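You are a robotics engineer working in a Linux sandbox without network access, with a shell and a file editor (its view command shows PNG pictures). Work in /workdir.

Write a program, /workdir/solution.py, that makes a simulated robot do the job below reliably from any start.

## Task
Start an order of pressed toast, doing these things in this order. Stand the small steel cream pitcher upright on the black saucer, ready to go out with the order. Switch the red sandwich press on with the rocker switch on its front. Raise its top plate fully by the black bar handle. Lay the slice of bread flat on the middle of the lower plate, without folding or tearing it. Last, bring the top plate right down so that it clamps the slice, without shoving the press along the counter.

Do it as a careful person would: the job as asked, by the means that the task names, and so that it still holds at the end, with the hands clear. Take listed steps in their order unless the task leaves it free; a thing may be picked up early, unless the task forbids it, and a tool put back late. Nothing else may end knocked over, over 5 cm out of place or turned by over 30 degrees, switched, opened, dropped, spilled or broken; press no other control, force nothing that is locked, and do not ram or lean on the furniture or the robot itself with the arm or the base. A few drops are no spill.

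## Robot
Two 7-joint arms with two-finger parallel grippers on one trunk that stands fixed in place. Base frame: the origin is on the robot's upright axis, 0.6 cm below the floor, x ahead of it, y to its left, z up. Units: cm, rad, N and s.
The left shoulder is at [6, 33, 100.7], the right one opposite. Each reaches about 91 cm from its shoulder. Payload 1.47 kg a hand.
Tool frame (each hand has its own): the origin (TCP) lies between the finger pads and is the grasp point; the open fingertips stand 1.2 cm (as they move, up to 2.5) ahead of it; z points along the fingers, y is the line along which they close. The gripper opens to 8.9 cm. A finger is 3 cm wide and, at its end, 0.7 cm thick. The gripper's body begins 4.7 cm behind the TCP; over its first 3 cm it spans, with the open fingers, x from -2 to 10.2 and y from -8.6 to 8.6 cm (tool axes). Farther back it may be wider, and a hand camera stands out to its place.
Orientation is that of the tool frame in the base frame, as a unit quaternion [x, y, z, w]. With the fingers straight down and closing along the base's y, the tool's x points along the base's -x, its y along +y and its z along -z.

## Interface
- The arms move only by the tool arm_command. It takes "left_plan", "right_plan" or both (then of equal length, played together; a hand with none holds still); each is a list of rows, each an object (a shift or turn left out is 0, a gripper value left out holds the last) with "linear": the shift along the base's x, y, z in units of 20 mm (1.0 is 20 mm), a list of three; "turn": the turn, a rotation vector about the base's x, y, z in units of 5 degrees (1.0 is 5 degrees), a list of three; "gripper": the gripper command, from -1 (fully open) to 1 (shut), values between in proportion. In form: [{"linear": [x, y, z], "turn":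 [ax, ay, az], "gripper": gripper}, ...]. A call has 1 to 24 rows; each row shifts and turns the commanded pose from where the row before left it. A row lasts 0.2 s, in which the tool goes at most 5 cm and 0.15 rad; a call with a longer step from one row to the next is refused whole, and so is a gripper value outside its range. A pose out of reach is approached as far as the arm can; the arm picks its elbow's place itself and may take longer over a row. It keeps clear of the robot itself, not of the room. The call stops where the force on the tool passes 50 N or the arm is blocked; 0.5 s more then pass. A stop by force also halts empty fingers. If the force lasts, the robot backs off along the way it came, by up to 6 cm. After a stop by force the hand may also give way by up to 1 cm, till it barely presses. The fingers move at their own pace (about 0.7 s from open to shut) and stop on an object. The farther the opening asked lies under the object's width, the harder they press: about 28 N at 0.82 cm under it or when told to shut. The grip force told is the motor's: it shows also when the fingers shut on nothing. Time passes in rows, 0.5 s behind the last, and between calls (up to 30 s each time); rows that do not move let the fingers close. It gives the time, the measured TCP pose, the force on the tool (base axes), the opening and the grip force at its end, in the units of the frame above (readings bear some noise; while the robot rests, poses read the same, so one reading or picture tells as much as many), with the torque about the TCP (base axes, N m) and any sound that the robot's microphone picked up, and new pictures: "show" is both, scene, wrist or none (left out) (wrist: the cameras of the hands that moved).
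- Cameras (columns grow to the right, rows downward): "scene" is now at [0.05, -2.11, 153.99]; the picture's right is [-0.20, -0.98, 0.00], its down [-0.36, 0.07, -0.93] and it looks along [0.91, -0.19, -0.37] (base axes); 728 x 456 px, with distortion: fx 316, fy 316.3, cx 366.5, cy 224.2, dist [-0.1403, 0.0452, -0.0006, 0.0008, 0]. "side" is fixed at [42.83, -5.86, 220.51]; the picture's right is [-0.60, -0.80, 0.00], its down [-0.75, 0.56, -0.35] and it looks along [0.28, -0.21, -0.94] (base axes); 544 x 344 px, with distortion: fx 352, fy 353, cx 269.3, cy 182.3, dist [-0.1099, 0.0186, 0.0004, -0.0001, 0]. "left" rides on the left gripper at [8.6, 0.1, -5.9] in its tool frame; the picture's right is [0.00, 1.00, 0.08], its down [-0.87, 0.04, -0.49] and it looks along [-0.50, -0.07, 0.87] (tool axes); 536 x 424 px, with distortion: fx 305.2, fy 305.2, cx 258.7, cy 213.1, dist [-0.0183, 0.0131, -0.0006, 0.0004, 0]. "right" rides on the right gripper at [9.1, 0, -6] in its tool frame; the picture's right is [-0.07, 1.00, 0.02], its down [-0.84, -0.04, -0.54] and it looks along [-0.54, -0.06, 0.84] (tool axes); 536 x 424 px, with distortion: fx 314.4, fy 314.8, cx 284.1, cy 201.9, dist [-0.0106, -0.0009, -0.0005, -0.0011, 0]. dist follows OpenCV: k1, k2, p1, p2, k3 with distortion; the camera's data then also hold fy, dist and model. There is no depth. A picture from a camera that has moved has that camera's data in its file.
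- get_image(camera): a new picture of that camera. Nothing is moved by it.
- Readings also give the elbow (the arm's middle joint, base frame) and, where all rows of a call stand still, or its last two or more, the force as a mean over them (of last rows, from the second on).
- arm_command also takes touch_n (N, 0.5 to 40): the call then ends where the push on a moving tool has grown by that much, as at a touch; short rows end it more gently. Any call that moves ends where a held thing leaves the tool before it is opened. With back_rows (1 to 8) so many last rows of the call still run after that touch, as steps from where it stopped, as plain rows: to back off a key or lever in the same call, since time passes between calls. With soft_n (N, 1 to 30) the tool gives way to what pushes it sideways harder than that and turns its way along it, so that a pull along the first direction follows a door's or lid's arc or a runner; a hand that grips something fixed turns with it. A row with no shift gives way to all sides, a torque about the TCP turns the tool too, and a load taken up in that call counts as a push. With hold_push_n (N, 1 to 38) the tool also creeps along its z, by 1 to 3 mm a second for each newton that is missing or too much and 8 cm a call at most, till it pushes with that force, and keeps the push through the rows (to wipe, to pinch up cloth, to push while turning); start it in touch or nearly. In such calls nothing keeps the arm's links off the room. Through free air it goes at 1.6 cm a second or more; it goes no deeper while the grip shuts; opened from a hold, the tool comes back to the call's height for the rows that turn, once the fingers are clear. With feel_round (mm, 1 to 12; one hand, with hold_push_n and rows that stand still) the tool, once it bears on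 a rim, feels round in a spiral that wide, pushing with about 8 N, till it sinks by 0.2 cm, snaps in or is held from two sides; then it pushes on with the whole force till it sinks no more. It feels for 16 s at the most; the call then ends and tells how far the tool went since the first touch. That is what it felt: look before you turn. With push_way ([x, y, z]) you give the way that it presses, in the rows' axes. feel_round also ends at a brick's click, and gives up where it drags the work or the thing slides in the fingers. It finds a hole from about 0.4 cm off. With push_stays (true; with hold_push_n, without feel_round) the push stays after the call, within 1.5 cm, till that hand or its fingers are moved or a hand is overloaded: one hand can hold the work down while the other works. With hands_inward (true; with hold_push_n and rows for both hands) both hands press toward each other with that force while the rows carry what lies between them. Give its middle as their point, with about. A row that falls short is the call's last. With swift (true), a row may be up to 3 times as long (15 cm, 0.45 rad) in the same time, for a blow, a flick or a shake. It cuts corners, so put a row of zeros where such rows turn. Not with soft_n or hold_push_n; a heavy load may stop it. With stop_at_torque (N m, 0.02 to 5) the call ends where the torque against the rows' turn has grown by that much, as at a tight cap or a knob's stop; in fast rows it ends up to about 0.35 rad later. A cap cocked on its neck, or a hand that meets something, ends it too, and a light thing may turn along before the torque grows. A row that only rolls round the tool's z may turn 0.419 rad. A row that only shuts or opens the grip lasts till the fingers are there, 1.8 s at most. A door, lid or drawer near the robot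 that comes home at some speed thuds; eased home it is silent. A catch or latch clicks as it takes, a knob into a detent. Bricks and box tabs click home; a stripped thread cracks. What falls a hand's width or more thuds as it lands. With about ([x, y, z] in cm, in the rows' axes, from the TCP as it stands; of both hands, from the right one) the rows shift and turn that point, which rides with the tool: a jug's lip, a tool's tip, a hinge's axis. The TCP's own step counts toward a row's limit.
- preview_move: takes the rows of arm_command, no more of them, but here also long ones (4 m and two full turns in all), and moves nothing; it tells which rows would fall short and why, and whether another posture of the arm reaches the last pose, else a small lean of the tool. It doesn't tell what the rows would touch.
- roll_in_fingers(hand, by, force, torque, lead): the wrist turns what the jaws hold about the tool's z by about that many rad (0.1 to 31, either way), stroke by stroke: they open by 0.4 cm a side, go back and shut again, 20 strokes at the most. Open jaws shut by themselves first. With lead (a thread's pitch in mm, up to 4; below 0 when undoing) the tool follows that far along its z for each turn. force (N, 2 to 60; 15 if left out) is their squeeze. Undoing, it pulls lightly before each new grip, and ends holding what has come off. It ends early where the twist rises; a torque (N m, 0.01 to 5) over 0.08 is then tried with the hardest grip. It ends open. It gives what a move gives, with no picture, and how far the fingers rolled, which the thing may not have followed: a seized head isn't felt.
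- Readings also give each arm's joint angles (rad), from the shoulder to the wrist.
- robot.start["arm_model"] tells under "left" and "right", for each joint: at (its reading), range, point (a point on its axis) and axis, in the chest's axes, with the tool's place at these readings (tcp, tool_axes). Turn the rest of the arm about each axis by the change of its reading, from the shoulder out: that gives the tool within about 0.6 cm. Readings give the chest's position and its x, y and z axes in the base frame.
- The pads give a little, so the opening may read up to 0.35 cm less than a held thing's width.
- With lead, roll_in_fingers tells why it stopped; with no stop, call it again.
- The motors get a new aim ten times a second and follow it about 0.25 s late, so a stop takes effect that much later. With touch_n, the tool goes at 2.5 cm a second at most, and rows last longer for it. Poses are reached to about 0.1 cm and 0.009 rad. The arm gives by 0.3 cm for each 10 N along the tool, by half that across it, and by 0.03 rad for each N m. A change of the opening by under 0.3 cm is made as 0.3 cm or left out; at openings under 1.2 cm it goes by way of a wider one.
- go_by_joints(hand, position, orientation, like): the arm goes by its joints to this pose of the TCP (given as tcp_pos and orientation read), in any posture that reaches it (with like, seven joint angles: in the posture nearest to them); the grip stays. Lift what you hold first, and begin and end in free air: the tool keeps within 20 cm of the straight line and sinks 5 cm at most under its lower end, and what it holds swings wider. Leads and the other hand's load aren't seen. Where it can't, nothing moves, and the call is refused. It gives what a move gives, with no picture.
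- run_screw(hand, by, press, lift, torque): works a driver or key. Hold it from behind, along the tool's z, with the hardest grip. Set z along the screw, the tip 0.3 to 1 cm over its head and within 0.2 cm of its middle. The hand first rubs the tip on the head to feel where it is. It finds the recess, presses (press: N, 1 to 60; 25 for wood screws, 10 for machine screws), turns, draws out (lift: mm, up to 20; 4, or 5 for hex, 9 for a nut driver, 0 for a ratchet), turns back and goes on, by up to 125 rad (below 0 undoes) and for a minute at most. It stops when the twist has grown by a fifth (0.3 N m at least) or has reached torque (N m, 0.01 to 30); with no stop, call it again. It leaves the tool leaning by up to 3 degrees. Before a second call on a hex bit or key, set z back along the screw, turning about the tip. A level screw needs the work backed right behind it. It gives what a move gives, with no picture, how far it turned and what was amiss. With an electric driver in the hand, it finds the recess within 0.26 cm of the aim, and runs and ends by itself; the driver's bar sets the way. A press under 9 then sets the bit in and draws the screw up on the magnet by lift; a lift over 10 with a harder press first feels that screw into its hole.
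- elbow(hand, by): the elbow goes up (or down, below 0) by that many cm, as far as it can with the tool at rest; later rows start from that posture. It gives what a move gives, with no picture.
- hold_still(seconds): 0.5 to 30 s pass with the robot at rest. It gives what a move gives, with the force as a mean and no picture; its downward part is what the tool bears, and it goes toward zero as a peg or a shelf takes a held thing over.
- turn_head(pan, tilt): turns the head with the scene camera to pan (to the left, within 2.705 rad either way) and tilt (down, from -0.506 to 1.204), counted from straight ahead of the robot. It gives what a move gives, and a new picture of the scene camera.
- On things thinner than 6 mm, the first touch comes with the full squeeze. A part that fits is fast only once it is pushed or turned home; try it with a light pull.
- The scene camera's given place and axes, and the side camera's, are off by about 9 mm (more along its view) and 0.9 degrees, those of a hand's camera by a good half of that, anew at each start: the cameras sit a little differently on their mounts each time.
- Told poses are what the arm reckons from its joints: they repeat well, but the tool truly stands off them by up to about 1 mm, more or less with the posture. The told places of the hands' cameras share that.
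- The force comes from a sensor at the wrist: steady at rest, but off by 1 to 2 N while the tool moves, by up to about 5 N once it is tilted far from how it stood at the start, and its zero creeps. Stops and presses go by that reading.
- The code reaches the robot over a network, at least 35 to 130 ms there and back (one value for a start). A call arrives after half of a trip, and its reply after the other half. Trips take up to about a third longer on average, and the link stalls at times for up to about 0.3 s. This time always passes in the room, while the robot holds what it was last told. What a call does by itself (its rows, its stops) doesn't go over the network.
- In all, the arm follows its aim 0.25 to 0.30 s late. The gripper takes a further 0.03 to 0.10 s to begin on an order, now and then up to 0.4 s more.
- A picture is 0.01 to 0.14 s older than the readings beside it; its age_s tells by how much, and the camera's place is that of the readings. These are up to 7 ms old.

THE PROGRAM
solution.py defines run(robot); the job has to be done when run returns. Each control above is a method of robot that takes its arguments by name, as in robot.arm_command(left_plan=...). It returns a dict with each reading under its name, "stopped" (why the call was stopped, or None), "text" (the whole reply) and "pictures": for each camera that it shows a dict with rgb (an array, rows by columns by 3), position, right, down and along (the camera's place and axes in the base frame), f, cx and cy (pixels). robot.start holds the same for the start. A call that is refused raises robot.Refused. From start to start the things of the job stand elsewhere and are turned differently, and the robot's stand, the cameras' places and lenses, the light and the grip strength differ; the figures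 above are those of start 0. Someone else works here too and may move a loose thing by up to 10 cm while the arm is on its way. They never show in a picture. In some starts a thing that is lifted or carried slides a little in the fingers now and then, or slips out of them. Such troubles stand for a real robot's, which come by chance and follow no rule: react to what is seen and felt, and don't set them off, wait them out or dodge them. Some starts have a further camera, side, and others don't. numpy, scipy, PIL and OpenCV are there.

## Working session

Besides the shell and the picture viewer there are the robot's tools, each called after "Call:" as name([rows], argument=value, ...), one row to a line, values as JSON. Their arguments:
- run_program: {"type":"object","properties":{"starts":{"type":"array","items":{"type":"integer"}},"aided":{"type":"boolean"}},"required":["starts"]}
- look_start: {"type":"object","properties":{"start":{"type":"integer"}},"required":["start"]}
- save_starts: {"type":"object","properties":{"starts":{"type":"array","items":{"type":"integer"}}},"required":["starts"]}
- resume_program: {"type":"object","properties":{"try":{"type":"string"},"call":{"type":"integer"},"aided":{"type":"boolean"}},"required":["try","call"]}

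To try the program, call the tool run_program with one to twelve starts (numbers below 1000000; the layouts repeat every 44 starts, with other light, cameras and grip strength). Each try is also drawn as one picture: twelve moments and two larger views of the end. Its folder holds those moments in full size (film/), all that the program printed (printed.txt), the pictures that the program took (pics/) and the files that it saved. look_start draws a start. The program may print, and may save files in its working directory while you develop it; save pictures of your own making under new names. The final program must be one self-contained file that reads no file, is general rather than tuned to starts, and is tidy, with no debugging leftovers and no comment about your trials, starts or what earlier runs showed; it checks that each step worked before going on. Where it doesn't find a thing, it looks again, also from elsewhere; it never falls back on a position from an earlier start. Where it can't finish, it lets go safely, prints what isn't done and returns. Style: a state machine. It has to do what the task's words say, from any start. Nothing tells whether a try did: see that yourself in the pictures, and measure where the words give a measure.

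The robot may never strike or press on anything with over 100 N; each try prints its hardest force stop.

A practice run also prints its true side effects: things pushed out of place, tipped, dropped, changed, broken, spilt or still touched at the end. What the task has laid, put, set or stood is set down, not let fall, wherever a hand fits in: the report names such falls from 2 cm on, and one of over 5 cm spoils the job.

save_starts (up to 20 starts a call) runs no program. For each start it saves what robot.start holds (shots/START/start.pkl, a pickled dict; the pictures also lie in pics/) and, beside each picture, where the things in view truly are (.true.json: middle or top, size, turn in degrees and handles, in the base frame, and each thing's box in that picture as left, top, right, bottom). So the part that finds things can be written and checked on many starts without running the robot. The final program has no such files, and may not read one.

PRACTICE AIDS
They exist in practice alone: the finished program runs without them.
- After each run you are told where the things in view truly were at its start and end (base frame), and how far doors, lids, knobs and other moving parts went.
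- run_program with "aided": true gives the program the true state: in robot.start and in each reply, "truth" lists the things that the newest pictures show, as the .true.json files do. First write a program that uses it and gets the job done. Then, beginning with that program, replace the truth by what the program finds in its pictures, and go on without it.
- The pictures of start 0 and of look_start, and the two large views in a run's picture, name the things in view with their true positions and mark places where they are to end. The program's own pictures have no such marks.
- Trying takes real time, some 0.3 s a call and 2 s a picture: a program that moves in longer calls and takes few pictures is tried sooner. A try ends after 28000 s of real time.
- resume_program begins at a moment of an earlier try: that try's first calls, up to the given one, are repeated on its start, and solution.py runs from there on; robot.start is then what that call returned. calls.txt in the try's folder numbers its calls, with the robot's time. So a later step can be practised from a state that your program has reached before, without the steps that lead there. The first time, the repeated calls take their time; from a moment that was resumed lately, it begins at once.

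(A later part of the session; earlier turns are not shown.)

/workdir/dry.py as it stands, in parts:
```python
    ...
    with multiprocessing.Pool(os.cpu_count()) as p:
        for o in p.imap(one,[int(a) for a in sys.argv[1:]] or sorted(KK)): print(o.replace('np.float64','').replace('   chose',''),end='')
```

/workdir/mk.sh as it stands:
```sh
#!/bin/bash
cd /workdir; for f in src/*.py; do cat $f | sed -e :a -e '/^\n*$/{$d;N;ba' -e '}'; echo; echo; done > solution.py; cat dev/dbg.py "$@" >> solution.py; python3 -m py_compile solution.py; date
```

```bash
cd /workdir && export OMP_NUM_THREADS=1 OPENBLAS_NUM_THREADS=1; ./mk.sh; timeout 550 python3 dry.py 0 7 | cut -c1-120
```

```text
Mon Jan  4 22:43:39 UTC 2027
START 0 counter yaw 3 robot [-56.  64.]
settle   rest left 0.32 26.8 14.3 [-0.27 -0.48 -0.11  1.76  0.    1.52  0.  ]
settle   rest right 0.78 20.6 9.3 [ 1.43 -0.93  0.01  1.46  0.    0.44  0.  ]
look right 0.15 [(0, 70)] [ 0.38 -0.37 -0.43  1.98 -0.09  0.77 -0.09]
feel right 1.51 [(12, 0, 65)] [ 0.77  0.12 -0.15  1.87 -0.3   0.8  -0.82]
pitch right 0.16 [(0, 70)] [ 0.71  0.04 -0.15  1.71 -0.47  0.79  0.74]
pitch right 5.05 [(48, 51, 8.2)] [-0.25  0.75  0.63  1.07  0.04  0.9  -0.77]
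switch right 2.16 [(30, 10, -30)] [ 0.96 -1.18 -1.56  2.44  0.62  0.31 -2.52]
headroom 6.4
draw right 2.48 (0, 35, 40, -90, 0, 0.5) [ 0.94 -0.93 -1.06  2.58 -1.64  0.5  -0.55]
raise right 5.29 (0, 20, 0, -90, 0, 0.5) [-1.52 -0.54  1.    2.83 -0.81 -1.02 -0.77]
slide right 1.79 [(<[ 59.   -10.65  92.  ] 2.7>, 2.7274506120767716, 75)] [ 0.4   0.35 -0.05  1.36 -0.12  1.2   0.53]
lay right 0.36 [(array([63.33, -9.8 , 93.9 ]), -12.272549387923227, -90)] [ 0.31 -0.21  0.35  2.34 -1.2   0.68  0.19]
check right 0.18 [(0, 70)] [-0.58 -0.23  0.43  2.13  0.43  0.53 -0.47]
lower right 7.96 (0, 20, -2, -90, 0, 2.3) [-0.32  0.6   0.42  1.31  0.11 -0.34 -1.91]
park
START 7 counter yaw -5 robot [-45.  20.]
settle   rest left 0.49 21.3 17.5 [ 0.3  -0.44 -0.59  1.52  0.    0.72  0.  ]
settle   rest right 2.36 7.4 6.5 [-0.77 -0.5   0.59  1.92  0.    0.7   0.  ]
look left 0.22 [(0, 70)] [ 1.12  0.05 -0.09  1.51 -0.62  1.18  1.07]
feel left 2.56 [(-12, 0, 50)] [ 1.16  0.04 -0.19  1.96  2.4  -0.8  -0.25]
pitch left 0.26 [(0, 70)] [-0.02 -0.6   0.15  2.28  0.08  0.72  0.01]
pitch left 3.14 [(48, 65, 7.4)] [ 0.81  0.76 -0.74  0.92  0.11  1.37  1.02]
switch right 7.86 [(40, 30, -45)] [-1.22 -0.7   0.72  2.69  1.53  1.48 -2.89]
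headroom 2.9
turn   no route right [ 0.53  0.48 -1.02  1.96  1.9   1.51 -0.07]
   no route right [ 0.52  0.56 -1.04  1.99  2.02  1.63 -0.9 ]
   no route right [ 0.53  0.48 -1.02  1.96  1.9   1.51 -0.86]
   no route right [ 0.52  0.56 -1.04  1.99  2.01  1.63 -0.12]
   no route right [ 0.38  0.7  -1.02  1.73  1.91  1.79 -0.8 ]
   no route right [ 0.55  0.43 -1.01  1.95  1.79  1.41 -2.64]
   no route right [-0.17  0.51 -0.28  1.73  1.67  1.52 -0.12]
   no route right [ 0.38  0.7  -1.02  1.75  1.91  1.79 -2.65]
   no route right [ 0.53  0.49 -1.02  1.98  1.91  1.52 -2.7 ]
   no route right [ 0.35  0.74 -1.    1.75  2.    1.86 -0.05]
   no route right [ 0.65  0.26 -0.99  2.13  1.95  1.18 -0.15]
   no route right [ 0.55  0.4  -1.04  2.04  1.84  1.5  -0.11]
 TROUBLE no hand has a clear way
   slow 18
raise right 4.25 (0, 20, 25, 90, 15, 0.5) [-0.24 -1.34  1.35  2.92  0.88  0.17  1.92]
slide left 1.39 [(<[47.7  17.15 92.2 ] 85.0>, -5.040946045102226, 90)] [ 0.43  0.09 -0.1   1.63  0.01  1.43  0.37]
   slow 13
lay right 1.06 [(array([52.48, 16.08, 94.1 ]), 9.959053954897774, -90)] [ 0.36  0.16  0.84  1.99 -1.3   0.91  0.23]
check right 0.22 [(0, 70)] [-0.3  -0.52  0.78  2.23 -0.06  0.67  0.64]
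lower right 4.21 (0, 20, 25, 90, 15, 0.5) [-1.98 -0.81  1.73  1.02  0.56  0.72  1.75]
park
```

```bash
cd /workdir && grep -n '.\{121,\}' src/*.py | grep -v '#DBG' | cut -c1-170
```

```text
src/d_body.py:191:                + np.exp(-(centres[..., 0].min(1) + 15) / 4) + 0.2 * np.linalg.norm(q - (0, -0.7, 0, 2, 0, 1.4, 0), axis=1))
src/d_body.py:232:        """Postures, from the present one by way of these first ones to the goal, between which the joints can go straight."""
src/e_view.py:47:        hulls = [body[cv2.convexHull(self.pixels(body).astype(np.float32), returnPoints=False)[:, 0]] for body in bodies]
src/e_view.py:105:        found, out, fall = map(np.concatenate, zip(*(edges(view, image, least, place.world(line), ways @ place.axes.T, reach)
src/e_view.py:115:    place.score = (trust * np.exp(-(misses(values) / (0.6 * reach)) ** 2)).sum() / (len(fall) - np.isnan(fall).sum() / 2)
src/f_find.py:14:    tubes = [[(-30.03, 8.5, 8.67), (-30.03, -8.5, 8.67)]] + [[(-28.2, y, 8.87), (-26.3, y, 9.05)] for y in (10.47, -10.47)]
src/f_find.py:16:            (view.dark, 0.25, *outline(view, place, [swung(np.vstack([a + BALL, b + BALL]), raised) for a, b in tubes], 16))]
src/f_find.py:45:    return [(view.grey + 0.2 * view.dark, 0.12, *outline(view, place, [ring(SAUCER_RADIUS - 0.05, SAUCER_HEIGHT - 0.15)], 60))]
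src/f_find.py:86:    return press.score - np.mean(inside < 0.5) - np.mean(outside > 0.6) - ((press.at[2] - USUAL_COUNTER_HEIGHT) / 15) ** 2
src/f_find.py:102:    red = view.read(cv2.blur(view.red, (15, 15)), spots[:, None] + np.vstack([12 * UP, ring(6, 12, 8), ring(12, 12, 12)]))
src/f_find.py:115:    counter = max((find_counter(view, Place(far * level(heading) + USUAL_COUNTER_HEIGHT * UP, heading)) for far in (75, 100)),
src/f_find.py:130:    dark = np.ma.median(np.ma.masked_invalid(view.read(view.dark, counter.world(xyz(60, along[:, None], np.arange(6, 20))))), 1)
src/f_find.py:139:    fall = contrast(view, view.dark, 0.8, np.arange(36, 44, 0.2)[:, None] * counter.axes[:, 0], 0.2 * counter.axes[:, 1], spots)
src/f_find.py:156:    """Fits the pitcher's rim from all round a rough place and at any size near its own, so as not to rest on a false edge."""
src/h_job.py:32:    return (press.world(swung(BAR + (0, side, 0), angle)) - np.interp(angle, (45, HELD_ABOVE), (0.5, short)) * axes[:, 2]
src/h_job.py:178:        return max((measure_bread(view, measure_bread(view, place)) if place.score > 0.25 else place for place in places),
src/h_job.py:192:        press = refine(view, plate_shape if raised else press_shape, self.find_press_again(view, raised), 1, (3, 3, 0.5, 10))
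src/h_job.py:328:            stops = (start + back, start, start + lift, start + out, saucer.at + (height + CARRIED) * UP, end, end + back)
src/h_job.py:376:        """Follows the saucer if it shows elsewhere, and sets the pitcher down; tells whether it stands on the saucer."""
src/h_job.py:404:        for spot, aside, pitch, roll in itertools.product(spots, range(-60, 61, 10), range(5, 61, 5), range(-120, 121, 15)):
src/h_job.py:418:        """Pushes the rocker's lower half, and again a little lower or higher, till it clicks or the lamp is seen lit."""
src/h_job.py:492:        """Where the bar could not be fetched down again, the press is first drawn nearer by the little that is lacking."""
src/h_job.py:503:        easy = itertools.product(sides, (20, 35, 50), (-15, 0, 10, 25, 40), (90, -90), (0, -15, 15, -35, 35), (0.5, 1.4))
src/h_job.py:537:        stops = np.unique(np.clip((0, HELD_ABOVE, STRETCHED_ABOVE, FULLY_RAISED), *sorted((now, end))))[::1 if now < end else -1]
src/h_job.py:597:        """Slides the slice to one of these (cost, place) with two fingertips resting on it that far ahead of its middle."""
src/h_job.py:677:            passed = [Place(bread.at + part * (spot - bread.at), bread.yaw + part * spin) for part in np.linspace(0.2, 1, 9)]
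```

Call:
run_program(starts=[308,310,315,316,318,321,325,332,333,335,336,338], aided=true)

```text
start 308: the program ran to its end; ended at 277 s after 147 calls; force stops 0; side effects: none; picture: runs/055_start308/film.png
truly, at the start (base frame, cm): cream pitcher middle [82.3, -12.5, 96.5], turned 81.0 degrees; saucer middle [68.0, 5.8, 93.1], turned -33.0 degrees; sandwich press switch middle [62.8, -49.0, 94.8], turned to -7.0 degrees (shut -7.0, open 7.0); sandwich press plate middle [74.3, -38.0, 101.3], turned to -0.0 degrees (shut 0.0, open 100.0); slice of bread middle [68.5, -13.2, 92.7]; batter cup middle [68.0, 24.6, 97.5], turned -96.0 degrees
truly, at the end (base frame, cm): cream pitcher middle [68.4, 7.5, 97.4], turned 80.0 degrees; saucer middle [68.0, 5.8, 93.1], turned -33.0 degrees; sandwich press switch middle [61.5, -49.0, 94.8], turned to 7.0 degrees (shut -7.0, open 7.0); sandwich press plate middle [73.0, -38.0, 101.8], turned to 1.8 degrees (shut 0.0, open 100.0); slice of bread middle [73.0, -38.2, 98.5]
truly, parts that move: sandwich press switch turns from -7 (shut) to 7 (open) degrees: -7 at the start, -7 to 7 on the way, 7 at the end; sandwich press plate turns from 0 (shut) to 100 (open) degrees: -0 at the start, -0 to 100 on the way, 1.8 at the end; soup kettle heat dial turns from 210 (shut) to 0 (open) degrees: 210 at the start, 210 to 210 on the way, 210 at the end; soup drawer slides from 0 (shut) to 340 (open) mm: 0 at the start, 0 to 0 on the way, 0 at the end; sugar pourer lid turns from 0 (shut) to 100 (open) degrees: -0 at the start, -0 to -0 on the way, -0 at the end; cereal drawer slides from 0 (shut) to 340 (open) mm: 0 at the start, 0 to 0 on the way, 0 at the end; oat ring knob turns from 0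 (shut) to 300 (open) degrees: 0 at the start, 0 to 0 on the way, 0 at the end; sugar pourer lid turns from 0 (shut) to 100 (open) degrees: -0 at the start, -0 to -0 on the way, -0 at the end
Done: the pitcher is on the saucer, and the press is on and shut on the slice.

start 310: the program ran to its end; ended at 268 s after 144 calls; force stops 0; side effects: none; picture: runs/055_start310/film.png
truly, at the start (base frame, cm): cream pitcher middle [79.6, 12.6, 96.0], turned 88.0 degrees; saucer middle [60.3, 28.4, 92.6], turned -153.0 degrees; sandwich press switch middle [55.6, -18.6, 94.3], turned to -7.0 degrees (shut -7.0, open 7.0); sandwich press plate middle [70.3, -12.6, 100.8], turned to -0.0 degrees (shut 0.0, open 100.0); slice of bread middle [67.3, 12.7, 92.1]; bowl middle [55.4, -42.3, 93.9], turned -151.0 degrees
truly, at the end (base frame, cm): cream pitcher middle [60.5, 30.4, 96.9], turned 90.0 degrees; saucer middle [60.3, 28.4, 92.6], turned -153.0 degrees; sandwich press switch middle [55.6, -18.6, 94.2], turned to 7.0 degrees (shut -7.0, open 7.0); sandwich press plate middle [70.3, -12.6, 101.2], turned to 1.9 degrees (shut 0.0, open 100.0); slice of bread middle [70.7, -13.0, 97.9]
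truly, parts that move: sandwich press switch turns from -7 (shut) to 7 (open) degrees: -7 at the start, -7 to 7 on the way, 7 at the end; sandwich press plate turns from 0 (shut) to 100 (open) degrees: -0 at the start, -0 to 100 on the way, 1.9 at the end; soup drawer slides from 0 (shut) to 340 (open) mm: 0 at the start, 0 to 0 on the way, 0 at the end; soup kettle heat dial turns from 210 (shut) to 0 (open) degrees: 210 at the start, 210 to 210 on the way, 210 at the end; waffle drawer slides from 0 (shut) to 340 (open) mm: 55.6 at the start, 55.6 to 55.6 on the way, 55.6 at the end; oat ring knob turns from 0 (shut) to 300 (open) degrees: 0 at the start, 0 to 0 on the way, 0 at the end; cereal drawer slides from 0 (shut) to 340 (open) mm: 0 at the start, 0 to 0 on the way, 0 at the end
Done: the pitcher is on the saucer, and the press is on and shut on the slice.

start 315: the program ran to its end; ended at 282 s after 138 calls; force stops 0; side effects: none; picture: runs/055_start315/film.png
truly, at the start (base frame, cm): cream pitcher middle [73.3, 15.1, 96.7], turned 74.0 degrees; saucer middle [56.0, 35.9, 93.3], turned -176.0 degrees; sandwich press switch middle [52.4, -24.0, 95.0], turned to -7.0 degrees (shut -7.0, open 7.0); sandwich press plate middle [61.5, -11.1, 101.5], turned to -0.0 degrees (shut 0.0, open 100.0); slice of bread middle [52.8, 16.7, 92.9]; sugar pourer middle [32.9, -55.8, 142.9], turned -159.0 degrees; sugar pourer middle [24.0, -54.8, 142.9], turned -178.0 degrees; grape bin lid middle [26.7, -63.3, 120.8], turned to 15.6 degrees (shut 0.0, open 85.0); sugar pourer middle [15.5, -54.1, 142.9], turned 140.0 degrees; bowl middle [52.9, -42.4, 94.6], turned 104.0 degrees; sugar pourer middle [6.4, -53.3, 142.9], turned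 169.0 degrees; oat ring knob middle [72.0, -37.2, 118.8], turned to 0.0 degrees (shut 0.0, open 300.0); orange bin lid middle [4.4, -61.0, 118.8], turned to -0.0 degrees (shut 0.0, open 85.0); sugar pourer middle [-1.9, -52.4, 142.9], turned 171.0 degrees; corn flake knob middle [70.2, -57.1, 118.8], turned to 0.0 degrees (shut 0.0, open 300.0)
truly, at the end (base frame, cm): cream pitcher middle [56.4, 37.3, 97.6], turned 72.0 degrees; saucer middle [56.0, 35.9, 93.3], turned -176.0 degrees; sandwich press plate middle [61.6, -11.1, 102.0], turned to 1.8 degrees (shut 0.0, open 100.0); slice of bread middle [61.5, -11.0, 98.7]; oat ring knob middle [72.0, -37.2, 118.8], turned to 0.0 degrees (shut 0.0, open 300.0); sugar pourer middle [32.9, -55.8, 142.9], turned -159.0 degrees; corn flake knob middle [70.2, -57.1, 118.8], turned to 0.0 degrees (shut 0.0, open 300.0); oat ring hopper lid middle [83.6, -38.2, 154.0], turned 85.0 degrees; sugar pourer middle [24.0, -54.8, 142.9], turned -178.0 degrees; corn flake hopper lid middle [81.8, -58.2, 154.0], turned 85.0 degrees; grape bin lid middle [26.7, -63.3, 120.8], turned to 15.6 degrees (shut 0.0, open 85.0); sugar pourer middle [15.5, -54.1, 142.9], turned 140.0 degrees; bowl middle [52.9, -42.4, 94.6], turned 104.0 degrees
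truly, parts that move: sandwich press switch turns from -7 (shut) to 7 (open) degrees: -7 at the start, -7 to 7 on the way, 7 at the end; sandwich press plate turns from 0 (shut) to 100 (open) degrees: -0 at the start, -0 to 100 on the way, 1.8 at the end; grape bin lid turns from 0 (shut) to 85 (open) degrees: 15.6 at the start, 15.6 to 15.6 on the way, 15.6 at the end; oat ring knob turns from 0 (shut) to 300 (open) degrees: 0 at the start, 0 to 0 on the way, 0 at the end; orange bin lid turns from 0 (shut) to 85 (open) degrees: -0 at the start, -0 to -0 on the way, -0 at the end; corn flake knob turns from 0 (shut) to 300 (open) degrees: 0 at the start, 0 to 0 on the way, 0 at the end; soup drawer slides from 0 (shut) to 340 (open) mm: 67.6 at the start, 67.6 to 67.6 on the way, 67.6 at the end; soup kettle heat dial turns from 210 (shut) to 0 (open) degrees: 210 at the start, 210 to 210 on the way, 210 at the end
Done: the pitcher is on the saucer, and the press is on and shut on the slice.

start 316: the program ran to its end; ended at 266 s after 140 calls; force stops 0; side effects: none; picture: runs/055_start316/film.png
truly, at the start (base frame, cm): cream pitcher middle [67.6, -44.4, 96.6], turned 58.0 degrees; saucer middle [71.8, -19.0, 93.2], turned 41.0 degrees; sandwich press plate middle [43.7, -56.4, 101.4], turned to -0.0 degrees (shut 0.0, open 100.0); slice of bread middle [53.7, -32.0, 92.8]
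truly, at the end (base frame, cm): cream pitcher middle [72.9, -17.6, 97.5], turned 58.0 degrees; saucer middle [71.8, -19.0, 93.2], turned 41.0 degrees; sandwich press switch middle [28.6, -60.8, 94.9], turned to 7.0 degrees (shut -7.0, open 7.0); sandwich press plate middle [43.8, -56.4, 101.8], turned to 1.8 degrees (shut 0.0, open 100.0); slice of bread middle [43.7, -56.6, 98.6]; oatmeal box middle [64.3, -76.7, 157.3], turned -133.0 degrees; oatmeal box middle [71.5, -69.0, 157.3], turned -133.0 degrees; oat ring hopper lid middle [40.2, -98.6, 153.9], turned 47.0 degrees; oat ring knob middle [31.7, -90.7, 118.6], turned to 0.0 degrees (shut 0.0, open 300.0); rice puffs box middle [78.7, -61.4, 157.3], turned -133.0 degrees
truly, parts that move: sandwich press plate turns from 0 (shut) to 100 (open) degrees: -0 at the start, -0 to 100 on the way, 1.8 at the end; oat ring knob turns from 0 (shut) to 300 (open) degrees: 0 at the start, 0 to 0 on the way, 0 at the end; sandwich press switch turns from -7 (shut) to 7 (open) degrees: -7 at the start, -7 to 7 on the way, 7 at the end; soup drawer slides from 0 (shut) to 340 (open) mm: 0 at the start, 0 to 0 on the way, 0 at the end; soup kettle heat dial turns from 210 (shut) to 0 (open) degrees: 210 at the start, 210 to 210 on the way, 210 at the end; waffle drawer slides from 0 (shut) to 340 (open) mm: 25.9 at the start, 25.9 to 25.9 on the way, 25.9 at the end; cereal drawer slides from 0 (shut) to 340 (open) mm: 59.6 at the start, 59.6 to 59.6 on the way, 59.6 at the end; corn flake knob turns from 0 (shut) to 300 (open) degrees: 0 at the start, 0 to 0 on the way, 0 at the end
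Done: the pitcher is on the saucer, and the press is on and shut on the slice.

start 318: the program ran to its end; ended at 273 s after 145 calls; force stops 0; side effects: none; picture: runs/055_start318/film.png
truly, at the start (base frame, cm): cream pitcher middle [74.1, 6.9, 95.6], turned 106.0 degrees; saucer middle [55.2, 28.1, 92.2], turned 0.0 degrees; sandwich press switch middle [59.9, -32.4, 93.9], turned to -7.0 degrees (shut -7.0, open 7.0); sandwich press plate middle [66.6, -18.0, 100.4], turned to -0.0 degrees (shut 0.0, open 100.0); slice of bread middle [58.7, 8.5, 91.7]; sugar pourer middle [34.8, -67.4, 141.1], turned -169.0 degrees; sugar pourer middle [26.3, -68.1, 141.1], turned 149.0 degrees; sugar pourer middle [43.8, -67.0, 141.1], turned -150.0 degrees; batter cup middle [62.3, 42.8, 96.6], turned -77.0 degrees; sugar pourer lid middle [34.8, -67.3, 147.0], turned to -0.0 degrees (shut 0.0, open 100.0); sugar pourer middle [17.2, -68.7, 141.1], turned 178.0 degrees; grape bin lid middle [38.8, -75.2, 117.6], turned to -0.0 degrees (shut 0.0, open 85.0); sugar pourer lid middle [26.4, -68.1, 147.0], turned to -0.0 degrees (shut 0.0, open 100.0); sugar pourer lid middle [43.7, -66.9, 147.0], turned to -0.0 degrees (shut 0.0, open 100.0); berry bin lid middle [27.6, -75.9, 117.6], turned to -0.0 degrees (shut 0.0, open 85.0)
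truly, at the end (base frame, cm): cream pitcher middle [54.9, 29.8, 96.5], turned 106.0 degrees; saucer middle [55.2, 28.1, 92.2], turned 0.0 degrees; sandwich press plate middle [66.7, -18.0, 100.8], turned to 1.8 degrees (shut 0.0, open 100.0); slice of bread middle [66.9, -17.6, 97.5]; bran flakes box middle [88.4, 32.8, 155.8], turned -86.0 degrees; rice puffs box middle [89.1, 22.3, 155.8], turned -86.0 degrees; bran flakes box middle [87.7, 43.2, 155.8], turned -86.0 degrees; rice puffs box middle [89.8, 11.8, 155.8], turned -86.0 degrees
truly, parts that move: sandwich press switch turns from -7 (shut) to 7 (open) degrees: -7 at the start, -7 to 7 on the way, 7 at the end; sandwich press plate turns from 0 (shut) to 100 (open) degrees: -0 at the start, -0 to 100 on the way, 1.8 at the end; sugar pourer lid turns from 0 (shut) to 100 (open) degrees: -0 at the start, -0 to -0 on the way, -0 at the end; grape bin lid turns from 0 (shut) to 85 (open) degrees: -0 at the start, -0 to -0 on the way, -0 at the end; sugar pourer lid turns from 0 (shut) to 100 (open) degrees: -0 at the start, -0 to -0 on the way, -0 at the end; sugar pourer lid turns from 0 (shut) to 100 (open) degrees: -0 at the start, -0 to -0 on the way, -0 at the end; berry bin lid turns from 0 (shut) to 85 (open) degrees: -0 at the start, -0 to -0 on the way, -0 at the end; oat ring knob turns from 0 (shut) to 300 (open) degrees: 0 at the start, 0 to 0 on the way, 0 at the end
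Done: the pitcher is on the saucer, and the press is on and shut on the slice.

start 321: the program ran to its end; ended at 308 s after 167 calls; force stops 0; side effects: none; picture: runs/055_start321/film.png
truly, at the start (base frame, cm): cream pitcher middle [79.7, 12.3, 95.3], turned 87.0 degrees; saucer middle [62.4, 34.1, 91.9], turned -132.0 degrees; sandwich press switch middle [55.3, -19.8, 93.6], turned to -7.0 degrees (shut -7.0, open 7.0); sandwich press plate middle [68.9, -11.7, 100.1], turned to -0.0 degrees (shut 0.0, open 100.0); slice of bread middle [57.4, 13.1, 91.4]; sugar pourer middle [32.9, -60.0, 141.5], turned -176.0 degrees; sugar pourer middle [24.4, -59.6, 141.5], turned 142.0 degrees; sugar pourer middle [41.8, -60.6, 141.5], turned -157.0 degrees; grape bin lid middle [35.9, -68.1, 117.3], turned to -0.0 degrees (shut 0.0, open 85.0); berry bin lid middle [24.7, -67.5, 117.3], turned to -0.0 degrees (shut 0.0, open 85.0); sugar pourer middle [15.3, -59.2, 141.5], turned 171.0 degrees; sugar pourer lid middle [32.9, -59.9, 148.3], turned to -0.0 degrees (shut 0.0, open 100.0); sugar pourer lid middle [24.4, -59.6, 148.3], turned to -0.0 degrees (shut 0.0, open 100.0); sugar pourer lid middle [41.8, -60.6, 148.3], turned to -0.0 degrees (shut 0.0, open 100.0); sugar pourer middle [6.9, -58.6, 141.5], turned 173.0 degrees; sugar pourer lid middle [15.3, -59.1, 148.3], turned to -0.0 degrees (shut 0.0, open 100.0)
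truly, at the end (base frame, cm): cream pitcher middle [62.5, 35.9, 96.2], turned 84.0 degrees; saucer middle [62.4, 34.1, 91.9], turned -132.0 degrees; sandwich press switch middle [55.7, -19.8, 93.5], turned to 7.0 degrees (shut -7.0, open 7.0); sandwich press plate middle [69.2, -11.4, 100.5], turned to 1.8 degrees (shut 0.0, open 100.0); slice of bread middle [69.2, -11.2, 97.3]; oat ring knob middle [80.2, -40.6, 117.3], turned to 0.0 degrees (shut 0.0, open 300.0); sugar pourer middle [41.8, -60.6, 141.5], turned -157.0 degrees; sugar pourer lid middle [41.8, -60.6, 148.3], turned to -0.0 degrees (shut 0.0, open 100.0); sugar pourer middle [32.9, -60.0, 141.5], turned -176.0 degrees; corn flake knob middle [79.2, -60.6, 117.3], turned to 0.0 degrees (shut 0.0, open 300.0); sugar pourer lid middle [32.9, -59.9, 148.3], turned to -0.0 degrees (shut 0.0, open 100.0); bowl middle [59.0, -44.0, 93.2], turned 104.0 degrees; grape bin lid middle [35.9, -68.1, 117.3], turned to -0.0 degrees (shut 0.0, open 85.0); oat ring hopper lid middle [91.8, -41.3, 152.6], turned 87.0 degrees; sugar pourer middle [24.4, -59.6, 141.5], turned 142.0 degrees; sugar pourer lid middle [24.4, -59.6, 148.3], turned to -0.0 degrees (shut 0.0, open 100.0)
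truly, parts that move: sandwich press switch turns from -7 (shut) to 7 (open) degrees: -7 at the start, -7 to 7 on the way, 7 at the end; sandwich press plate turns from 0 (shut) to 100 (open) degrees: -0 at the start, -0 to 100 on the way, 1.8 at the end; grape bin lid turns from 0 (shut) to 85 (open) degrees: -0 at the start, -0 to -0 on the way, -0 at the end; berry bin lid turns from 0 (shut) to 85 (open) degrees: -0 at the start, -0 to -0 on the way, -0 at the end; sugar pourer lid turns from 0 (shut) to 100 (open) degrees: -0 at the start, -0 to -0 on the way, -0 at the end; sugar pourer lid turns from 0 (shut) to 100 (open) degrees: -0 at the start, -0 to -0 on the way, -0 at the end; sugar pourer lid turns from 0 (shut) to 100 (open) degrees: -0 at the start, -0 to -0 on the way, -0 at the end; sugar pourer lid turns from 0 (shut) to 100 (open) degrees: -0 at the start, -0 to -0 on the way, -0 at the end
Done: the pitcher is on the saucer, and the press is on and shut on the slice.

start 325: the program ran to its end; ended at 280 s after 143 calls; force stops 0; side effects: none; picture: runs/055_start325/film.png
truly, at the start (base frame, cm): cream pitcher middle [72.8, 19.9, 96.8], turned 92.0 degrees; saucer middle [61.0, 42.4, 93.4], turned -163.0 degrees; sandwich press switch middle [50.2, -16.1, 95.1], turned to -7.0 degrees (shut -7.0, open 7.0); sandwich press plate middle [61.0, -4.5, 101.6], turned to -0.0 degrees (shut 0.0, open 100.0); slice of bread middle [59.9, 21.2, 92.9]; sugar pourer middle [25.2, -54.6, 142.8], turned -180.0 degrees; sugar pourer middle [34.0, -55.9, 142.8], turned -161.0 degrees; sugar pourer middle [16.7, -53.7, 142.8], turned 138.0 degrees; sugar pourer lid middle [25.2, -54.6, 149.2], turned to -0.0 degrees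 (shut 0.0, open 100.0); sugar pourer lid middle [34.0, -55.8, 149.2], turned to -0.0 degrees (shut 0.0, open 100.0); bowl middle [54.6, -30.8, 94.7], turned 160.0 degrees; sugar pourer middle [7.7, -52.6, 142.8], turned 168.0 degrees; orange bin lid middle [5.4, -60.3, 118.8], turned to -0.0 degrees (shut 0.0, open 85.0); oat ring knob middle [73.7, -38.5, 118.8], turned to 0.0 degrees (shut 0.0, open 300.0); sugar pourer middle [-0.7, -51.5, 142.8], turned 169.0 degrees; orange marmalade portion middle [4.9, -64.3, 112.2], turned 175.0 degrees
truly, at the end (base frame, cm): cream pitcher middle [60.9, 44.2, 97.7], turned 93.0 degrees; saucer middle [61.0, 42.4, 93.4], turned -163.0 degrees; sandwich press switch middle [50.2, -16.1, 95.0], turned to 7.0 degrees (shut -7.0, open 7.0); sandwich press plate middle [61.1, -4.5, 102.0], turned to 1.8 degrees (shut 0.0, open 100.0); slice of bread middle [61.0, -4.4, 98.7]; second sandwich press plate top [61.6, -4.5, 98.1], turned -87.0 degrees; oat ring knob middle [73.7, -38.5, 118.8], turned to 0.0 degrees (shut 0.0, open 300.0); sugar pourer middle [34.0, -55.9, 142.8], turned -161.0 degrees; sugar pourer lid middle [34.0, -55.8, 149.2], turned to -0.0 degrees (shut 0.0, open 100.0); sugar pourer middle [25.2, -54.6, 142.8], turned -180.0 degrees; corn flake knob middle [71.3, -58.4, 118.8], turned to 0.0 degrees (shut 0.0, open 300.0); sugar pourer lid middle [25.2, -54.6, 149.2], turned to -0.0 degrees (shut 0.0, open 100.0); sugar pourer middle [16.7, -53.7, 142.8], turned 138.0 degrees; bowl middle [54.6, -30.8, 94.7], turned 160.0 degrees
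truly, parts that move: sandwich press switch turns from -7 (shut) to 7 (open) degrees: -7 at the start, -7 to 7 on the way, 7 at the end; sandwich press plate turns from 0 (shut) to 100 (open) degrees: -0 at the start, -0 to 100 on the way, 1.8 at the end; sugar pourer lid turns from 0 (shut) to 100 (open) degrees: -0 at the start, -0 to -0 on the way, -0 at the end; sugar pourer lid turns from 0 (shut) to 100 (open) degrees: -0 at the start, -0 to -0 on the way, -0 at the end; orange bin lid turns from 0 (shut) to 85 (open) degrees: -0 at the start, -0 to -0 on the way, -0 at the end; oat ring knob turns from 0 (shut) to 300 (open) degrees: 0 at the start, 0 to 0 on the way, 0 at the end; corn flake knob turns from 0 (shut) to 300 (open) degrees: 0 at the start, 0 to 0 on the way, 0 at the end; soup kettle heat dial turns from 210 (shut) to 0 (open) degrees: 210 at the start, 210 to 210 on the way, 210 at the end
Done: the pitcher is on the saucer, and the press is on and shut on the slice.

start 332: the program ran to its end; ended at 272 s after 137 calls; force stops 0; side effects: none; picture: runs/055_start332/film.png
truly, at the start (base frame, cm): cream pitcher middle [72.2, -41.4, 96.7], turned 49.0 degrees; saucer middle [79.0, -18.4, 93.3], turned 49.0 degrees; sandwich press plate middle [49.1, -53.4, 101.5], turned to -0.0 degrees (shut 0.0, open 100.0); slice of bread middle [55.8, -27.9, 92.9]
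truly, at the end (base frame, cm): cream pitcher middle [80.0, -17.3, 97.6], turned 54.0 degrees; saucer middle [79.0, -18.4, 93.3], turned 49.0 degrees; sandwich press switch middle [33.8, -57.4, 95.0], turned to 7.0 degrees (shut -7.0, open 7.0); sandwich press plate middle [49.2, -53.4, 102.0], turned to 1.8 degrees (shut 0.0, open 100.0); slice of bread middle [49.0, -53.4, 98.7]
truly, parts that move: sandwich press plate turns from 0 (shut) to 100 (open) degrees: -0 at the start, -0 to 100 on the way, 1.8 at the end; sandwich press switch turns from -7 (shut) to 7 (open) degrees: -7 at the start, -7 to 7 on the way, 7 at the end; soup drawer slides from 0 (shut) to 340 (open) mm: 0 at the start, 0 to 0 on the way, 0 at the end; soup kettle heat dial turns from 210 (shut) to 0 (open) degrees: 210 at the start, 210 to 210 on the way, 210 at the end; waffle drawer slides from 0 (shut) to 340 (open) mm: 40.2 at the start, 40.2 to 40.2 on the way, 40.2 at the end; oat ring knob turns from 0 (shut) to 300 (open) degrees: 0 at the start, 0 to 0 on the way, 0 at the end; corn flake knob turns from 0 (shut) to 300 (open) degrees: 0 at the start, 0 to 0 on the way, 0 at the end; cereal drawer slides from 0 (shut) to 340 (open) mm: 0 at the start, 0 to 0 on the way, 0 at the end
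Done: the pitcher is on the saucer, and the press is on and shut on the slice.

start 333: the program ran to its end; ended at 292 s after 152 calls; force stops 0; side effects: none; picture: runs/055_start333/film.png
truly, at the start (base frame, cm): cream pitcher middle [79.2, 10.9, 96.7], turned 97.0 degrees; saucer middle [64.2, 29.0, 93.3], turned 125.0 degrees; sandwich press switch middle [58.5, -25.8, 95.0], turned to -7.0 degrees (shut -7.0, open 7.0); sandwich press plate middle [70.6, -15.6, 101.5], turned to -0.0 degrees (shut 0.0, open 100.0); slice of bread middle [64.1, 9.4, 92.9]; batter cup middle [65.0, 44.5, 97.8], turned -107.0 degrees; sugar pourer middle [38.1, -66.1, 142.2], turned -171.0 degrees; sugar pourer middle [29.5, -66.4, 142.2], turned 146.0 degrees; sugar pourer middle [20.4, -66.6, 142.2], turned 176.0 degrees; sugar pourer middle [47.0, -66.0, 142.2], turned -153.0 degrees; bowl middle [60.5, -41.0, 94.6], turned 131.0 degrees; berry bin lid middle [30.5, -74.3, 118.8], turned to -0.0 degrees (shut 0.0, open 85.0); sugar pourer lid middle [38.1, -66.0, 148.1], turned to -0.0 degrees (shut 0.0, open 100.0); sugar pourer lid middle [29.6, -66.3, 148.1], turned to -0.0 degrees (shut 0.0, open 100.0); grape bin lid middle [41.7, -74.0, 118.8], turned to -0.0 degrees (shut 0.0, open 85.0); berry jam portion middle [32.0, -74.1, 112.1], turned 161.0 degrees
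truly, at the end (base frame, cm): cream pitcher middle [64.2, 30.5, 97.6], turned 97.0 degrees; saucer middle [64.2, 29.0, 93.3], turned 125.0 degrees; sandwich press switch middle [58.5, -25.8, 95.0], turned to 7.0 degrees (shut -7.0, open 7.0); sandwich press plate middle [70.7, -15.6, 102.0], turned to 1.9 degrees (shut 0.0, open 100.0); slice of bread middle [71.2, -15.9, 98.7]
truly, parts that move: sandwich press switch turns from -7 (shut) to 7 (open) degrees: -7 at the start, -7 to 7 on the way, 7 at the end; sandwich press plate turns from 0 (shut) to 100 (open) degrees: -0 at the start, -0 to 100 on the way, 1.9 at the end; berry bin lid turns from 0 (shut) to 85 (open) degrees: -0 at the start, -0 to -0 on the way, -0 at the end; sugar pourer lid turns from 0 (shut) to 100 (open) degrees: -0 at the start, -0 to -0 on the way, -0 at the end; sugar pourer lid turns from 0 (shut) to 100 (open) degrees: -0 at the start, -0 to -0 on the way, -0 at the end; grape bin lid turns from 0 (shut) to 85 (open) degrees: -0 at the start, -0 to -0 on the way, -0 at the end; oat ring knob turns from 0 (shut) to 300 (open) degrees: 0 at the start, 0 to 0 on the way, 0 at the end; soup kettle heat dial turns from 210 (shut) to 0 (open) degrees: 210 at the start, 210 to 210 on the way, 210 at the end
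Done: the pitcher is on the saucer, and the press is on and shut on the slice.

start 335: the program ran to its end; ended at 366 s after 207 calls; force stops 0; side effects: none; picture: runs/055_start335/film.png
truly, at the start (base frame, cm): cream pitcher middle [80.1, 5.5, 95.5], turned 97.0 degrees; saucer middle [70.2, 25.6, 92.1], turned 150.0 degrees; sandwich press switch middle [56.6, -26.0, 94.0], turned to -7.0 degrees (shut -7.0, open 7.0); sandwich press plate middle [69.8, -17.4, 100.4], turned to -0.0 degrees (shut 0.0, open 100.0); slice of bread middle [59.8, 8.1, 91.7]; sugar pourer middle [31.4, -62.2, 141.0], turned -177.0 degrees; sugar pourer middle [22.9, -61.7, 141.0], turned 141.0 degrees; sugar pourer middle [40.3, -63.0, 141.0], turned -158.0 degrees; grape bin lid middle [34.3, -70.4, 117.6], turned to -0.0 degrees (shut 0.0, open 85.0); sugar pourer middle [13.8, -61.0, 141.0], turned 170.0 degrees; berry bin lid middle [23.1, -69.6, 117.6], turned to -0.0 degrees (shut 0.0, open 85.0); sugar pourer lid middle [22.9, -61.6, 146.9], turned to -0.0 degrees (shut 0.0, open 100.0); bowl middle [55.4, -44.9, 93.4], turned 160.0 degrees; sugar pourer lid middle [13.8, -61.0, 146.9], turned to -0.0 degrees (shut 0.0, open 100.0); sugar pourer middle [5.4, -60.3, 141.0], turned 172.0 degrees; sugar pourer middle [31.0, -71.7, 141.0], turned -175.0 degrees
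truly, at the end (base frame, cm): cream pitcher middle [66.9, 35.1, 96.4], turned 97.0 degrees; saucer middle [67.0, 34.0, 92.1], turned 151.0 degrees; sandwich press switch middle [58.3, -25.6, 93.8], turned to 7.0 degrees (shut -7.0, open 7.0); sandwich press plate middle [70.9, -16.0, 100.8], turned to 1.7 degrees (shut 0.0, open 100.0); slice of bread middle [70.8, -16.1, 97.5]; oat ring knob middle [79.1, -43.8, 117.6], turned to 0.0 degrees (shut 0.0, open 300.0); sugar pourer middle [40.3, -63.0, 141.0], turned -158.0 degrees; corn flake knob middle [77.7, -63.7, 117.6], turned to 0.0 degrees (shut 0.0, open 300.0); sugar pourer middle [31.4, -62.2, 141.0], turned -177.0 degrees; bowl middle [55.4, -44.9, 93.4], turned 160.0 degrees; oat ring hopper lid middle [90.7, -44.6, 152.8], turned 86.0 degrees; grape bin lid middle [34.3, -70.4, 117.6], turned to -0.0 degrees (shut 0.0, open 85.0); sugar pourer middle [22.9, -61.7, 141.0], turned 141.0 degrees; sugar pourer middle [31.0, -71.7, 141.0], turned -175.0 degrees; sandwich press middle [73.2, -16.3, 94.4], turned -97.0 degrees
truly, parts that move: sandwich press switch turns from -7 (shut) to 7 (open) degrees: -7 at the start, -7 to 7 on the way, 7 at the end; sandwich press plate turns from 0 (shut) to 100 (open) degrees: -0 at the start, -0 to 100 on the way, 1.7 at the end; grape bin lid turns from 0 (shut) to 85 (open) degrees: -0 at the start, -0 to -0 on the way, -0 at the end; berry bin lid turns from 0 (shut) to 85 (open) degrees: -0 at the start, -0 to -0 on the way, -0 at the end; sugar pourer lid turns from 0 (shut) to 100 (open) degrees: -0 at the start, -0 to -0 on the way, -0 at the end; sugar pourer lid turns from 0 (shut) to 100 (open) degrees: -0 at the start, -0 to -0 on the way, -0 at the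 end; oat ring knob turns from 0 (shut) to 300 (open) degrees: 0 at the start, 0 to 0 on the way, 0 at the end; sugar pourer lid turns from 0 (shut) to 100 (open) degrees: -0 at the start, -0 to -0 on the way, -0 at the end
Done: the pitcher is on the saucer, and the press is on and shut on the slice.

start 336: the program ran to its end; ended at 282 s after 146 calls; force stops 0; side effects: none; picture: runs/055_start336/film.png
truly, at the start (base frame, cm): cream pitcher middle [63.6, 26.3, 94.9], turned 106.0 degrees; saucer middle [50.1, 52.0, 91.5], turned -20.0 degrees; sandwich press switch middle [48.4, -13.2, 93.2], turned to -7.0 degrees (shut -7.0, open 7.0); sandwich press plate middle [56.1, 0.7, 99.7], turned to -0.0 degrees (shut 0.0, open 100.0); slice of bread middle [48.0, 24.0, 91.1]; sugar pourer middle [29.8, -54.7, 140.7], turned -170.0 degrees; sugar pourer middle [38.7, -54.5, 140.7], turned -151.0 degrees; sugar pourer middle [21.2, -55.2, 140.7], turned 147.0 degrees; sugar pourer middle [12.1, -55.7, 140.7], turned 177.0 degrees; orange bin lid middle [11.2, -63.6, 117.0], turned to -0.0 degrees (shut 0.0, open 85.0); bowl middle [55.6, -27.3, 92.8], turned 179.0 degrees; oat ring knob middle [74.9, -30.8, 116.9], turned to 0.0 degrees (shut 0.0, open 300.0)
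truly, at the end (base frame, cm): cream pitcher middle [49.9, 53.2, 95.8], turned 107.0 degrees; saucer middle [50.1, 52.0, 91.5], turned -20.0 degrees; sandwich press plate middle [56.1, 0.7, 100.1], turned to 1.6 degrees (shut 0.0, open 100.0); slice of bread middle [55.9, 0.7, 96.9]; oatmeal box middle [87.5, 2.3, 155.3], turned -87.0 degrees; oatmeal box middle [87.0, 12.8, 155.3], turned -87.0 degrees; rice puffs box middle [86.5, 23.3, 155.3], turned -87.0 degrees
truly, parts that move: sandwich press switch turns from -7 (shut) to 7 (open) degrees: -7 at the start, -7 to 7 on the way, 7 at the end; sandwich press plate turns from 0 (shut) to 100 (open) degrees: -0 at the start, -0 to 100 on the way, 1.6 at the end; orange bin lid turns from 0 (shut) to 85 (open) degrees: -0 at the start, -0 to -0 on the way, -0 at the end; oat ring knob turns from 0 (shut) to 300 (open) degrees: 0 at the start, 0 to 0 on the way, 0 at the end; soup kettle heat dial turns from 210 (shut) to 0 (open) degrees: 210 at the start, 210 to 210 on the way, 210 at the end; soup drawer slides from 0 (shut) to 340 (open) mm: 0 at the start, 0 to 0 on the way, 0 at the end; waffle drawer slides from 0 (shut) to 340 (open) mm: 0 at the start, 0 to 0 on the way, 0 at the end; corn flake knob turns from 0 (shut) to 300 (open) degrees: 0 at the start, 0 to 0 on the way, 0 at the end
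Done: the pitcher is on the saucer, and the press is on and shut on the slice.

start 338: the program ran to its end; ended at 292 s after 148 calls; force stops 0; side effects: none; picture: runs/055_start338/film.png
truly, at the start (base frame, cm): cream pitcher middle [75.9, 15.5, 96.1], turned 85.0 degrees; saucer middle [61.8, 37.6, 92.7], turned 19.0 degrees; sandwich press switch middle [56.6, -19.8, 94.4], turned to -7.0 degrees (shut -7.0, open 7.0); sandwich press plate middle [69.4, -10.6, 100.9], turned to -0.0 degrees (shut 0.0, open 100.0); slice of bread middle [61.3, 19.3, 92.2]; sugar pourer middle [37.7, -65.1, 142.1], turned -172.0 degrees; sugar pourer middle [29.2, -65.4, 142.1], turned 146.0 degrees; sugar pourer middle [20.1, -65.5, 142.1], turned 176.0 degrees; sugar pourer middle [46.7, -65.1, 142.1], turned -153.0 degrees; berry bin lid middle [30.1, -73.2, 118.1], turned to -0.0 degrees (shut 0.0, open 85.0); grape bin lid middle [41.3, -73.0, 118.1], turned to -0.0 degrees (shut 0.0, open 85.0); sugar pourer lid middle [37.7, -65.0, 148.5], turned to -0.0 degrees (shut 0.0, open 100.0); sugar pourer lid middle [29.2, -65.3, 148.5], turned to -0.0 degrees (shut 0.0, open 100.0); bowl middle [62.6, -35.1, 94.0], turned 167.0 degrees; sugar pourer middle [11.7, -65.5, 142.1], turned 177.0 degrees; orange bin lid middle [18.9, -73.4, 118.1], turned to -0.0 degrees (shut 0.0, open 85.0)
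truly, at the end (base frame, cm): cream pitcher middle [62.2, 39.5, 97.0], turned 85.0 degrees; saucer middle [61.8, 37.6, 92.7], turned 19.0 degrees; sandwich press switch middle [56.5, -19.8, 94.3], turned to 7.0 degrees (shut -7.0, open 7.0); sandwich press plate middle [69.5, -10.6, 101.3], turned to 1.8 degrees (shut 0.0, open 100.0); slice of bread middle [69.7, -10.4, 98.0]; second sandwich press plate top [70.0, -10.6, 97.4], turned -98.0 degrees
truly, parts that move: sandwich press switch turns from -7 (shut) to 7 (open) degrees: -7 at the start, -7 to 7 on the way, 7 at the end; sandwich press plate turns from 0 (shut) to 100 (open) degrees: -0 at the start, -0 to 100 on the way, 1.8 at the end; berry bin lid turns from 0 (shut) to 85 (open) degrees: -0 at the start, -0 to -0 on the way, -0 at the end; grape bin lid turns from 0 (shut) to 85 (open) degrees: -0 at the start, -0 to -0 on the way, -0 at the end; sugar pourer lid turns from 0 (shut) to 100 (open) degrees: -0 at the start, -0 to -0 on the way, -0 at the end; sugar pourer lid turns from 0 (shut) to 100 (open) degrees: -0 at the start, -0 to -0 on the way, -0 at the end; orange bin lid turns from 0 (shut) to 85 (open) degrees: -0 at the start, -0 to -0 on the way, -0 at the end; sugar pourer lid turns from 0 (shut) to 100 (open) degrees: -0 at the start, -0 to -0 on the way, -0 at the end
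Done: the pitcher is on the saucer, and the press is on and shut on the slice.
```

```bash
cd /workdir && grep -v "^ *fingers\|arm_command\|go_by_joints\|get_image" runs/055_start335/log.txt | tr -s ' ' | sed 's/np.float64//g' | cut -c1-140 | head -90
```

```text
== survey call 0 t 0.0 real 0
 found press <[ 82.99 -18.83 90.7 ] -10.6> 0.51 err [-0.61 1.27 -0.45] 0.6
 found counter <[ 48.64 -30.18 90.7 ] -3.9> 0.98 
 merit 0.42842753510384446
 found kettle <[96.26 26.38 90.7 ] 218.1> 0.00 
 found bowl <[ 54.83 -43.82 90.7 ] 0.0> 0.82 err [-0.57 1.08 -0.3 ] -0.0
 rest left 0.42 24.2 15.7 [ 0.3 -0.44 -0.59 1.52 0. 0.72 0. ]
 rest right 2.21 5.6 9.8 [-0.77 -0.5 0.59 1.92 0. 0.7 0. ]
== align call 5 t 13.7 real 24
 found press <[ 83. -18.82 90.72] -10.4> 0.53 err [-0.6 1.28 -0.43] 0.7
 found counter <[ 48.63 -30.18 90.72] -3.9> 0.98 
 merit 0.4409776785835715
 found kettle <[96.28 26.3 90.72] 218.1> 0.00 
 found bowl <[ 54.76 -43.77 90.72] 0.0> 0.89 err [-0.64 1.13 -0.28] -0.0
 chose left 0.25 [(-15, 70)] [ 1.11 0.16 -0.3 1.48 -0.37 0.89 0.64]
 found press <[ 83.74 -20.38 91.11] -11.3> 0.71 err [ 0.14 -0.28 -0.04] -0.2
 found kettle <[97.69 24.55 91.11] 217.3> 0.00 
 found bowl <[ 55.14 -44.92 91.11] 0.0> 0.89 err [-0.26 -0.02 0.11] -0.0
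== feel_counter call 8 t 20.0 real 37
 chose left 1.53 [(12, 0, 65)] [ 1.53 -0.59 -1.07 2.26 -0.87 0.91 -0.76]
 stopped: stopped in row 10 (left hand): TOUCH [array([-0.1, 0.1, 0.5])]
 stopped: stopped in row 15 (left hand): TOUCH [array([-1. , 0.4, 0.7])]
 felt 91.09728820763016 -0.016453260563793037 [-0.93 53.35 -1.11]
== check_pitcher call 16 t 39.0 real 66
 chose left 0.17 [(0, 70)] [ 1.1 -0.14 -0.72 1.91 -0.45 0.66 0.53]
 found saucer <[67.24 33.53 91.1 ] -0.0> 0.57 err [ 0.24 -0.47 0.1 ] -0.0
 found pitcher <[80.31 3.82 91.1 ] 93.0> 0.64 err [ 0.03 -0.14 0.1 ] -4.0
 dial <[97.69 24.55 91.11] 221.3> 1.0862068
== move_pitcher call 19 t 42.9 real 72
 chose left 3.27 [(-42, 51, 7.4)] [-0.06 0.71 0.55 1.16 -0.03 0.74 -0.53]
 found pitcher <[80.31 3.79 91.1 ] 96.0> 0.74 err [ 0.02 -0.17 0.1 ] -1.0
 found saucer <[66.93 33.97 91.1 ] -0.0> 0.50 err [-0.07 -0.03 0.1 ] -0.0
 stopped: stopped in row 19 (left hand): TOUCH [array([-0.5, 0.5, -1.7])]
 sunk -0.01
== check_pitcher call 32 t 72.0 real 126
 chose left 0.24 [(0, 70)] [-0.62 -0.43 0.54 2.35 0.66 0.5 -0.6 ]
 found saucer <[67.2 33.88 91.1 ] -0.0> 0.58 err [ 0.2 -0.12 0.1 ] -0.0
 found pitcher <[67.29 33.51 92. ] 99.0> 0.63 err [ 0.2 -0.05 0.1 ] 2.0
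 dial <[97.69 24.55 91.11] 109.3> 0.0
== switch_on call 36 t 76.5 real 133
 chose left 0.29 [(-15, 70)] [-1.33 -0.46 1.84 1.4 0.26 0.89 0.28]
 found press <[ 83.74 -20.38 91.1 ] -11.3> 0.76 err [ 0.14 -0.28 -0.05] -0.2
 chose right 3.73 [(50, 20, -30)] [-0.15 0.17 -0.43 2.65 -1.36 -1.2 -0.16]
 stopped: stopped in row 12 (right hand): TOUCH [array([-2.1, 0.9, -0.4])]
 pushed 0.2 [-5.47 -0.69 2.2 ] [ 0.92 -0.08 -0.1 ]
 pushed 0.4 [-3.08 0.1 0.1 ] [ 1.18 -0.09 -0.38]
 pushed 0.6 [-4.77 -0.14 0.6 ] [ 1.31 -0.06 -0.54]
 pushed 0.8 [-4.55 -0.2 0.5 ] [ 1.53 -0.07 -0.78]
 lamp 10.249447 0.0
 stopped: stopped in row 16 (right hand): TOUCH [array([-1.7, 0.6, -1. ])]
 pushed 0.2 [-3.92 1.26 -0.1 ] [ 1.46 0.01 -0.11]
 pushed 0.4 [-4.75 0.28 -0.1 ] [ 1.65 -0.01 -0.28]
 pushed 0.6 [-4.24 0.28 -0.1 ] [ 1.89 -0.07 -0.46]
 pushed 0.8 [-5.51 -0.49 0.4 ] [ 2.04 -0.05 -0.73]
 lamp 5.438286 0.0
 stopped: stopped in row 19 (right hand): TOUCH [array([-1.9, 1.4, -0.6])]
 pushed 0.2 [-4.84 1.28 0.9 ] [ 1.96 -0.04 -0.11]
 pushed 0.4 [-7.98 0.65 4.2 ] [ 2.06 -0.04 -0.13]
 heard: click 70
 pushed 0.6 [-13.73 -0.7 5.4 ] [ 2.05 -0.06 -0.39]
 lamp 206.87994 0.0
== check_raised call 73 t 138.2 real 228
 plate 0.97 0.54 [0.54]
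 chose left 0.27 [(-15, 70)] [ 1.65 0.32 -1. 1.41 -0.02 0.87 0.43]
 found press <[ 84.49 -19.6 91.1 ] -8.9> 0.75 err [ 0.09 -0.3 0.05] -0.3
 headroom -1.0 overreach -3.6
 chose right 0.73 [(0, 70)] [-0.12 0.11 0.3 1.61 -0.3 0.73 0.41]
 headroom -1.0 knob [ 33.37 -10.05 26.5 ]
== shift_press call 87 t 160.3 real 260
 chose right 1.2 [(-50, 10, 120)] [ 0.07 0.27 -0.47 2.04 1.96 1.05 -0.19]
 stopped: stopped in row 10 (right hand): TOUCH [array([-1. , -0.5, -0.6])]
 ease 1.2083333333332391 [-0. 0.03 0. ] [-0.38 -2.08 -0.4 ]
 ease 1.2083333333332391 [-0.03 0.05 -0.02] [-0.14 -3.66 -0.4 ]
 ease 1.2083333333332391 [-0.04 0.04 -0.02] [-2.57 -5.56 -0.1 ]
 ease 1.2083333333332391 [-0.04 0.05 -0.02] [-2.33 -7.14 -0.2 ]
 ease 1.2083333333332391 [-0.05 0.06 -0.02] [-2.06 -8.82 0.2 ]
 ease 1.2083333333332391 [-0.05 0.06 -0.02] [-1.96 -9.52 0. ]
 ease 1.2083333333332391 [-0.06 0.07 -0.02] [ -4.33 -11.81 0.5 ]
 ease 1.2083333333332391 [-0.06 0.07 -0.02] [ -4.13 -12.48 0.4 ]
 ease 1.2083333333332391 [ 0.01 0.12 -0.02] [ -2.94 -13.62 0.3 ]
 ease 1.2083333333332391 [ 0.12 0.25 -0.03] [ -1.15 -14.04 0. ]
 ease 1.2083333333332391 [ 0.16 0.62 -0.01] [ 1.41 -12.94 -0.3 ]
 ease 1.2083333333332391 [ 0.15 0.63 -0.01] [ 1.18 -14.09 -0.3 ]
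 ease 1.2083333333332391 [ 0.14 0.63 -0.01] [ 1.45 -15.77 -0.1 ]
 ease 1.2083333333332391 [0.14 1.12 0. ] [ 2.01 -13.55 -0.3 ]
 ease 1.2083333333332391 [0.14 1.14 0. ] [ 1.22 -15.6 0.8 ]
 ease 1.2083333333332391 [ 0.24 1.6 -0.04] [ 1.9 -13.47 0.6 ]
== check_raised call 113 t 195.6 real 317
 POSTURE 8 24 [-0.24 -0.03 -0.02 2.03 1.25 0.89 -0.16] [-0.33 0. 0.33 -0. 0.01 0.01 -0. ]
 plate 1.00 0.56 [0.56]
```

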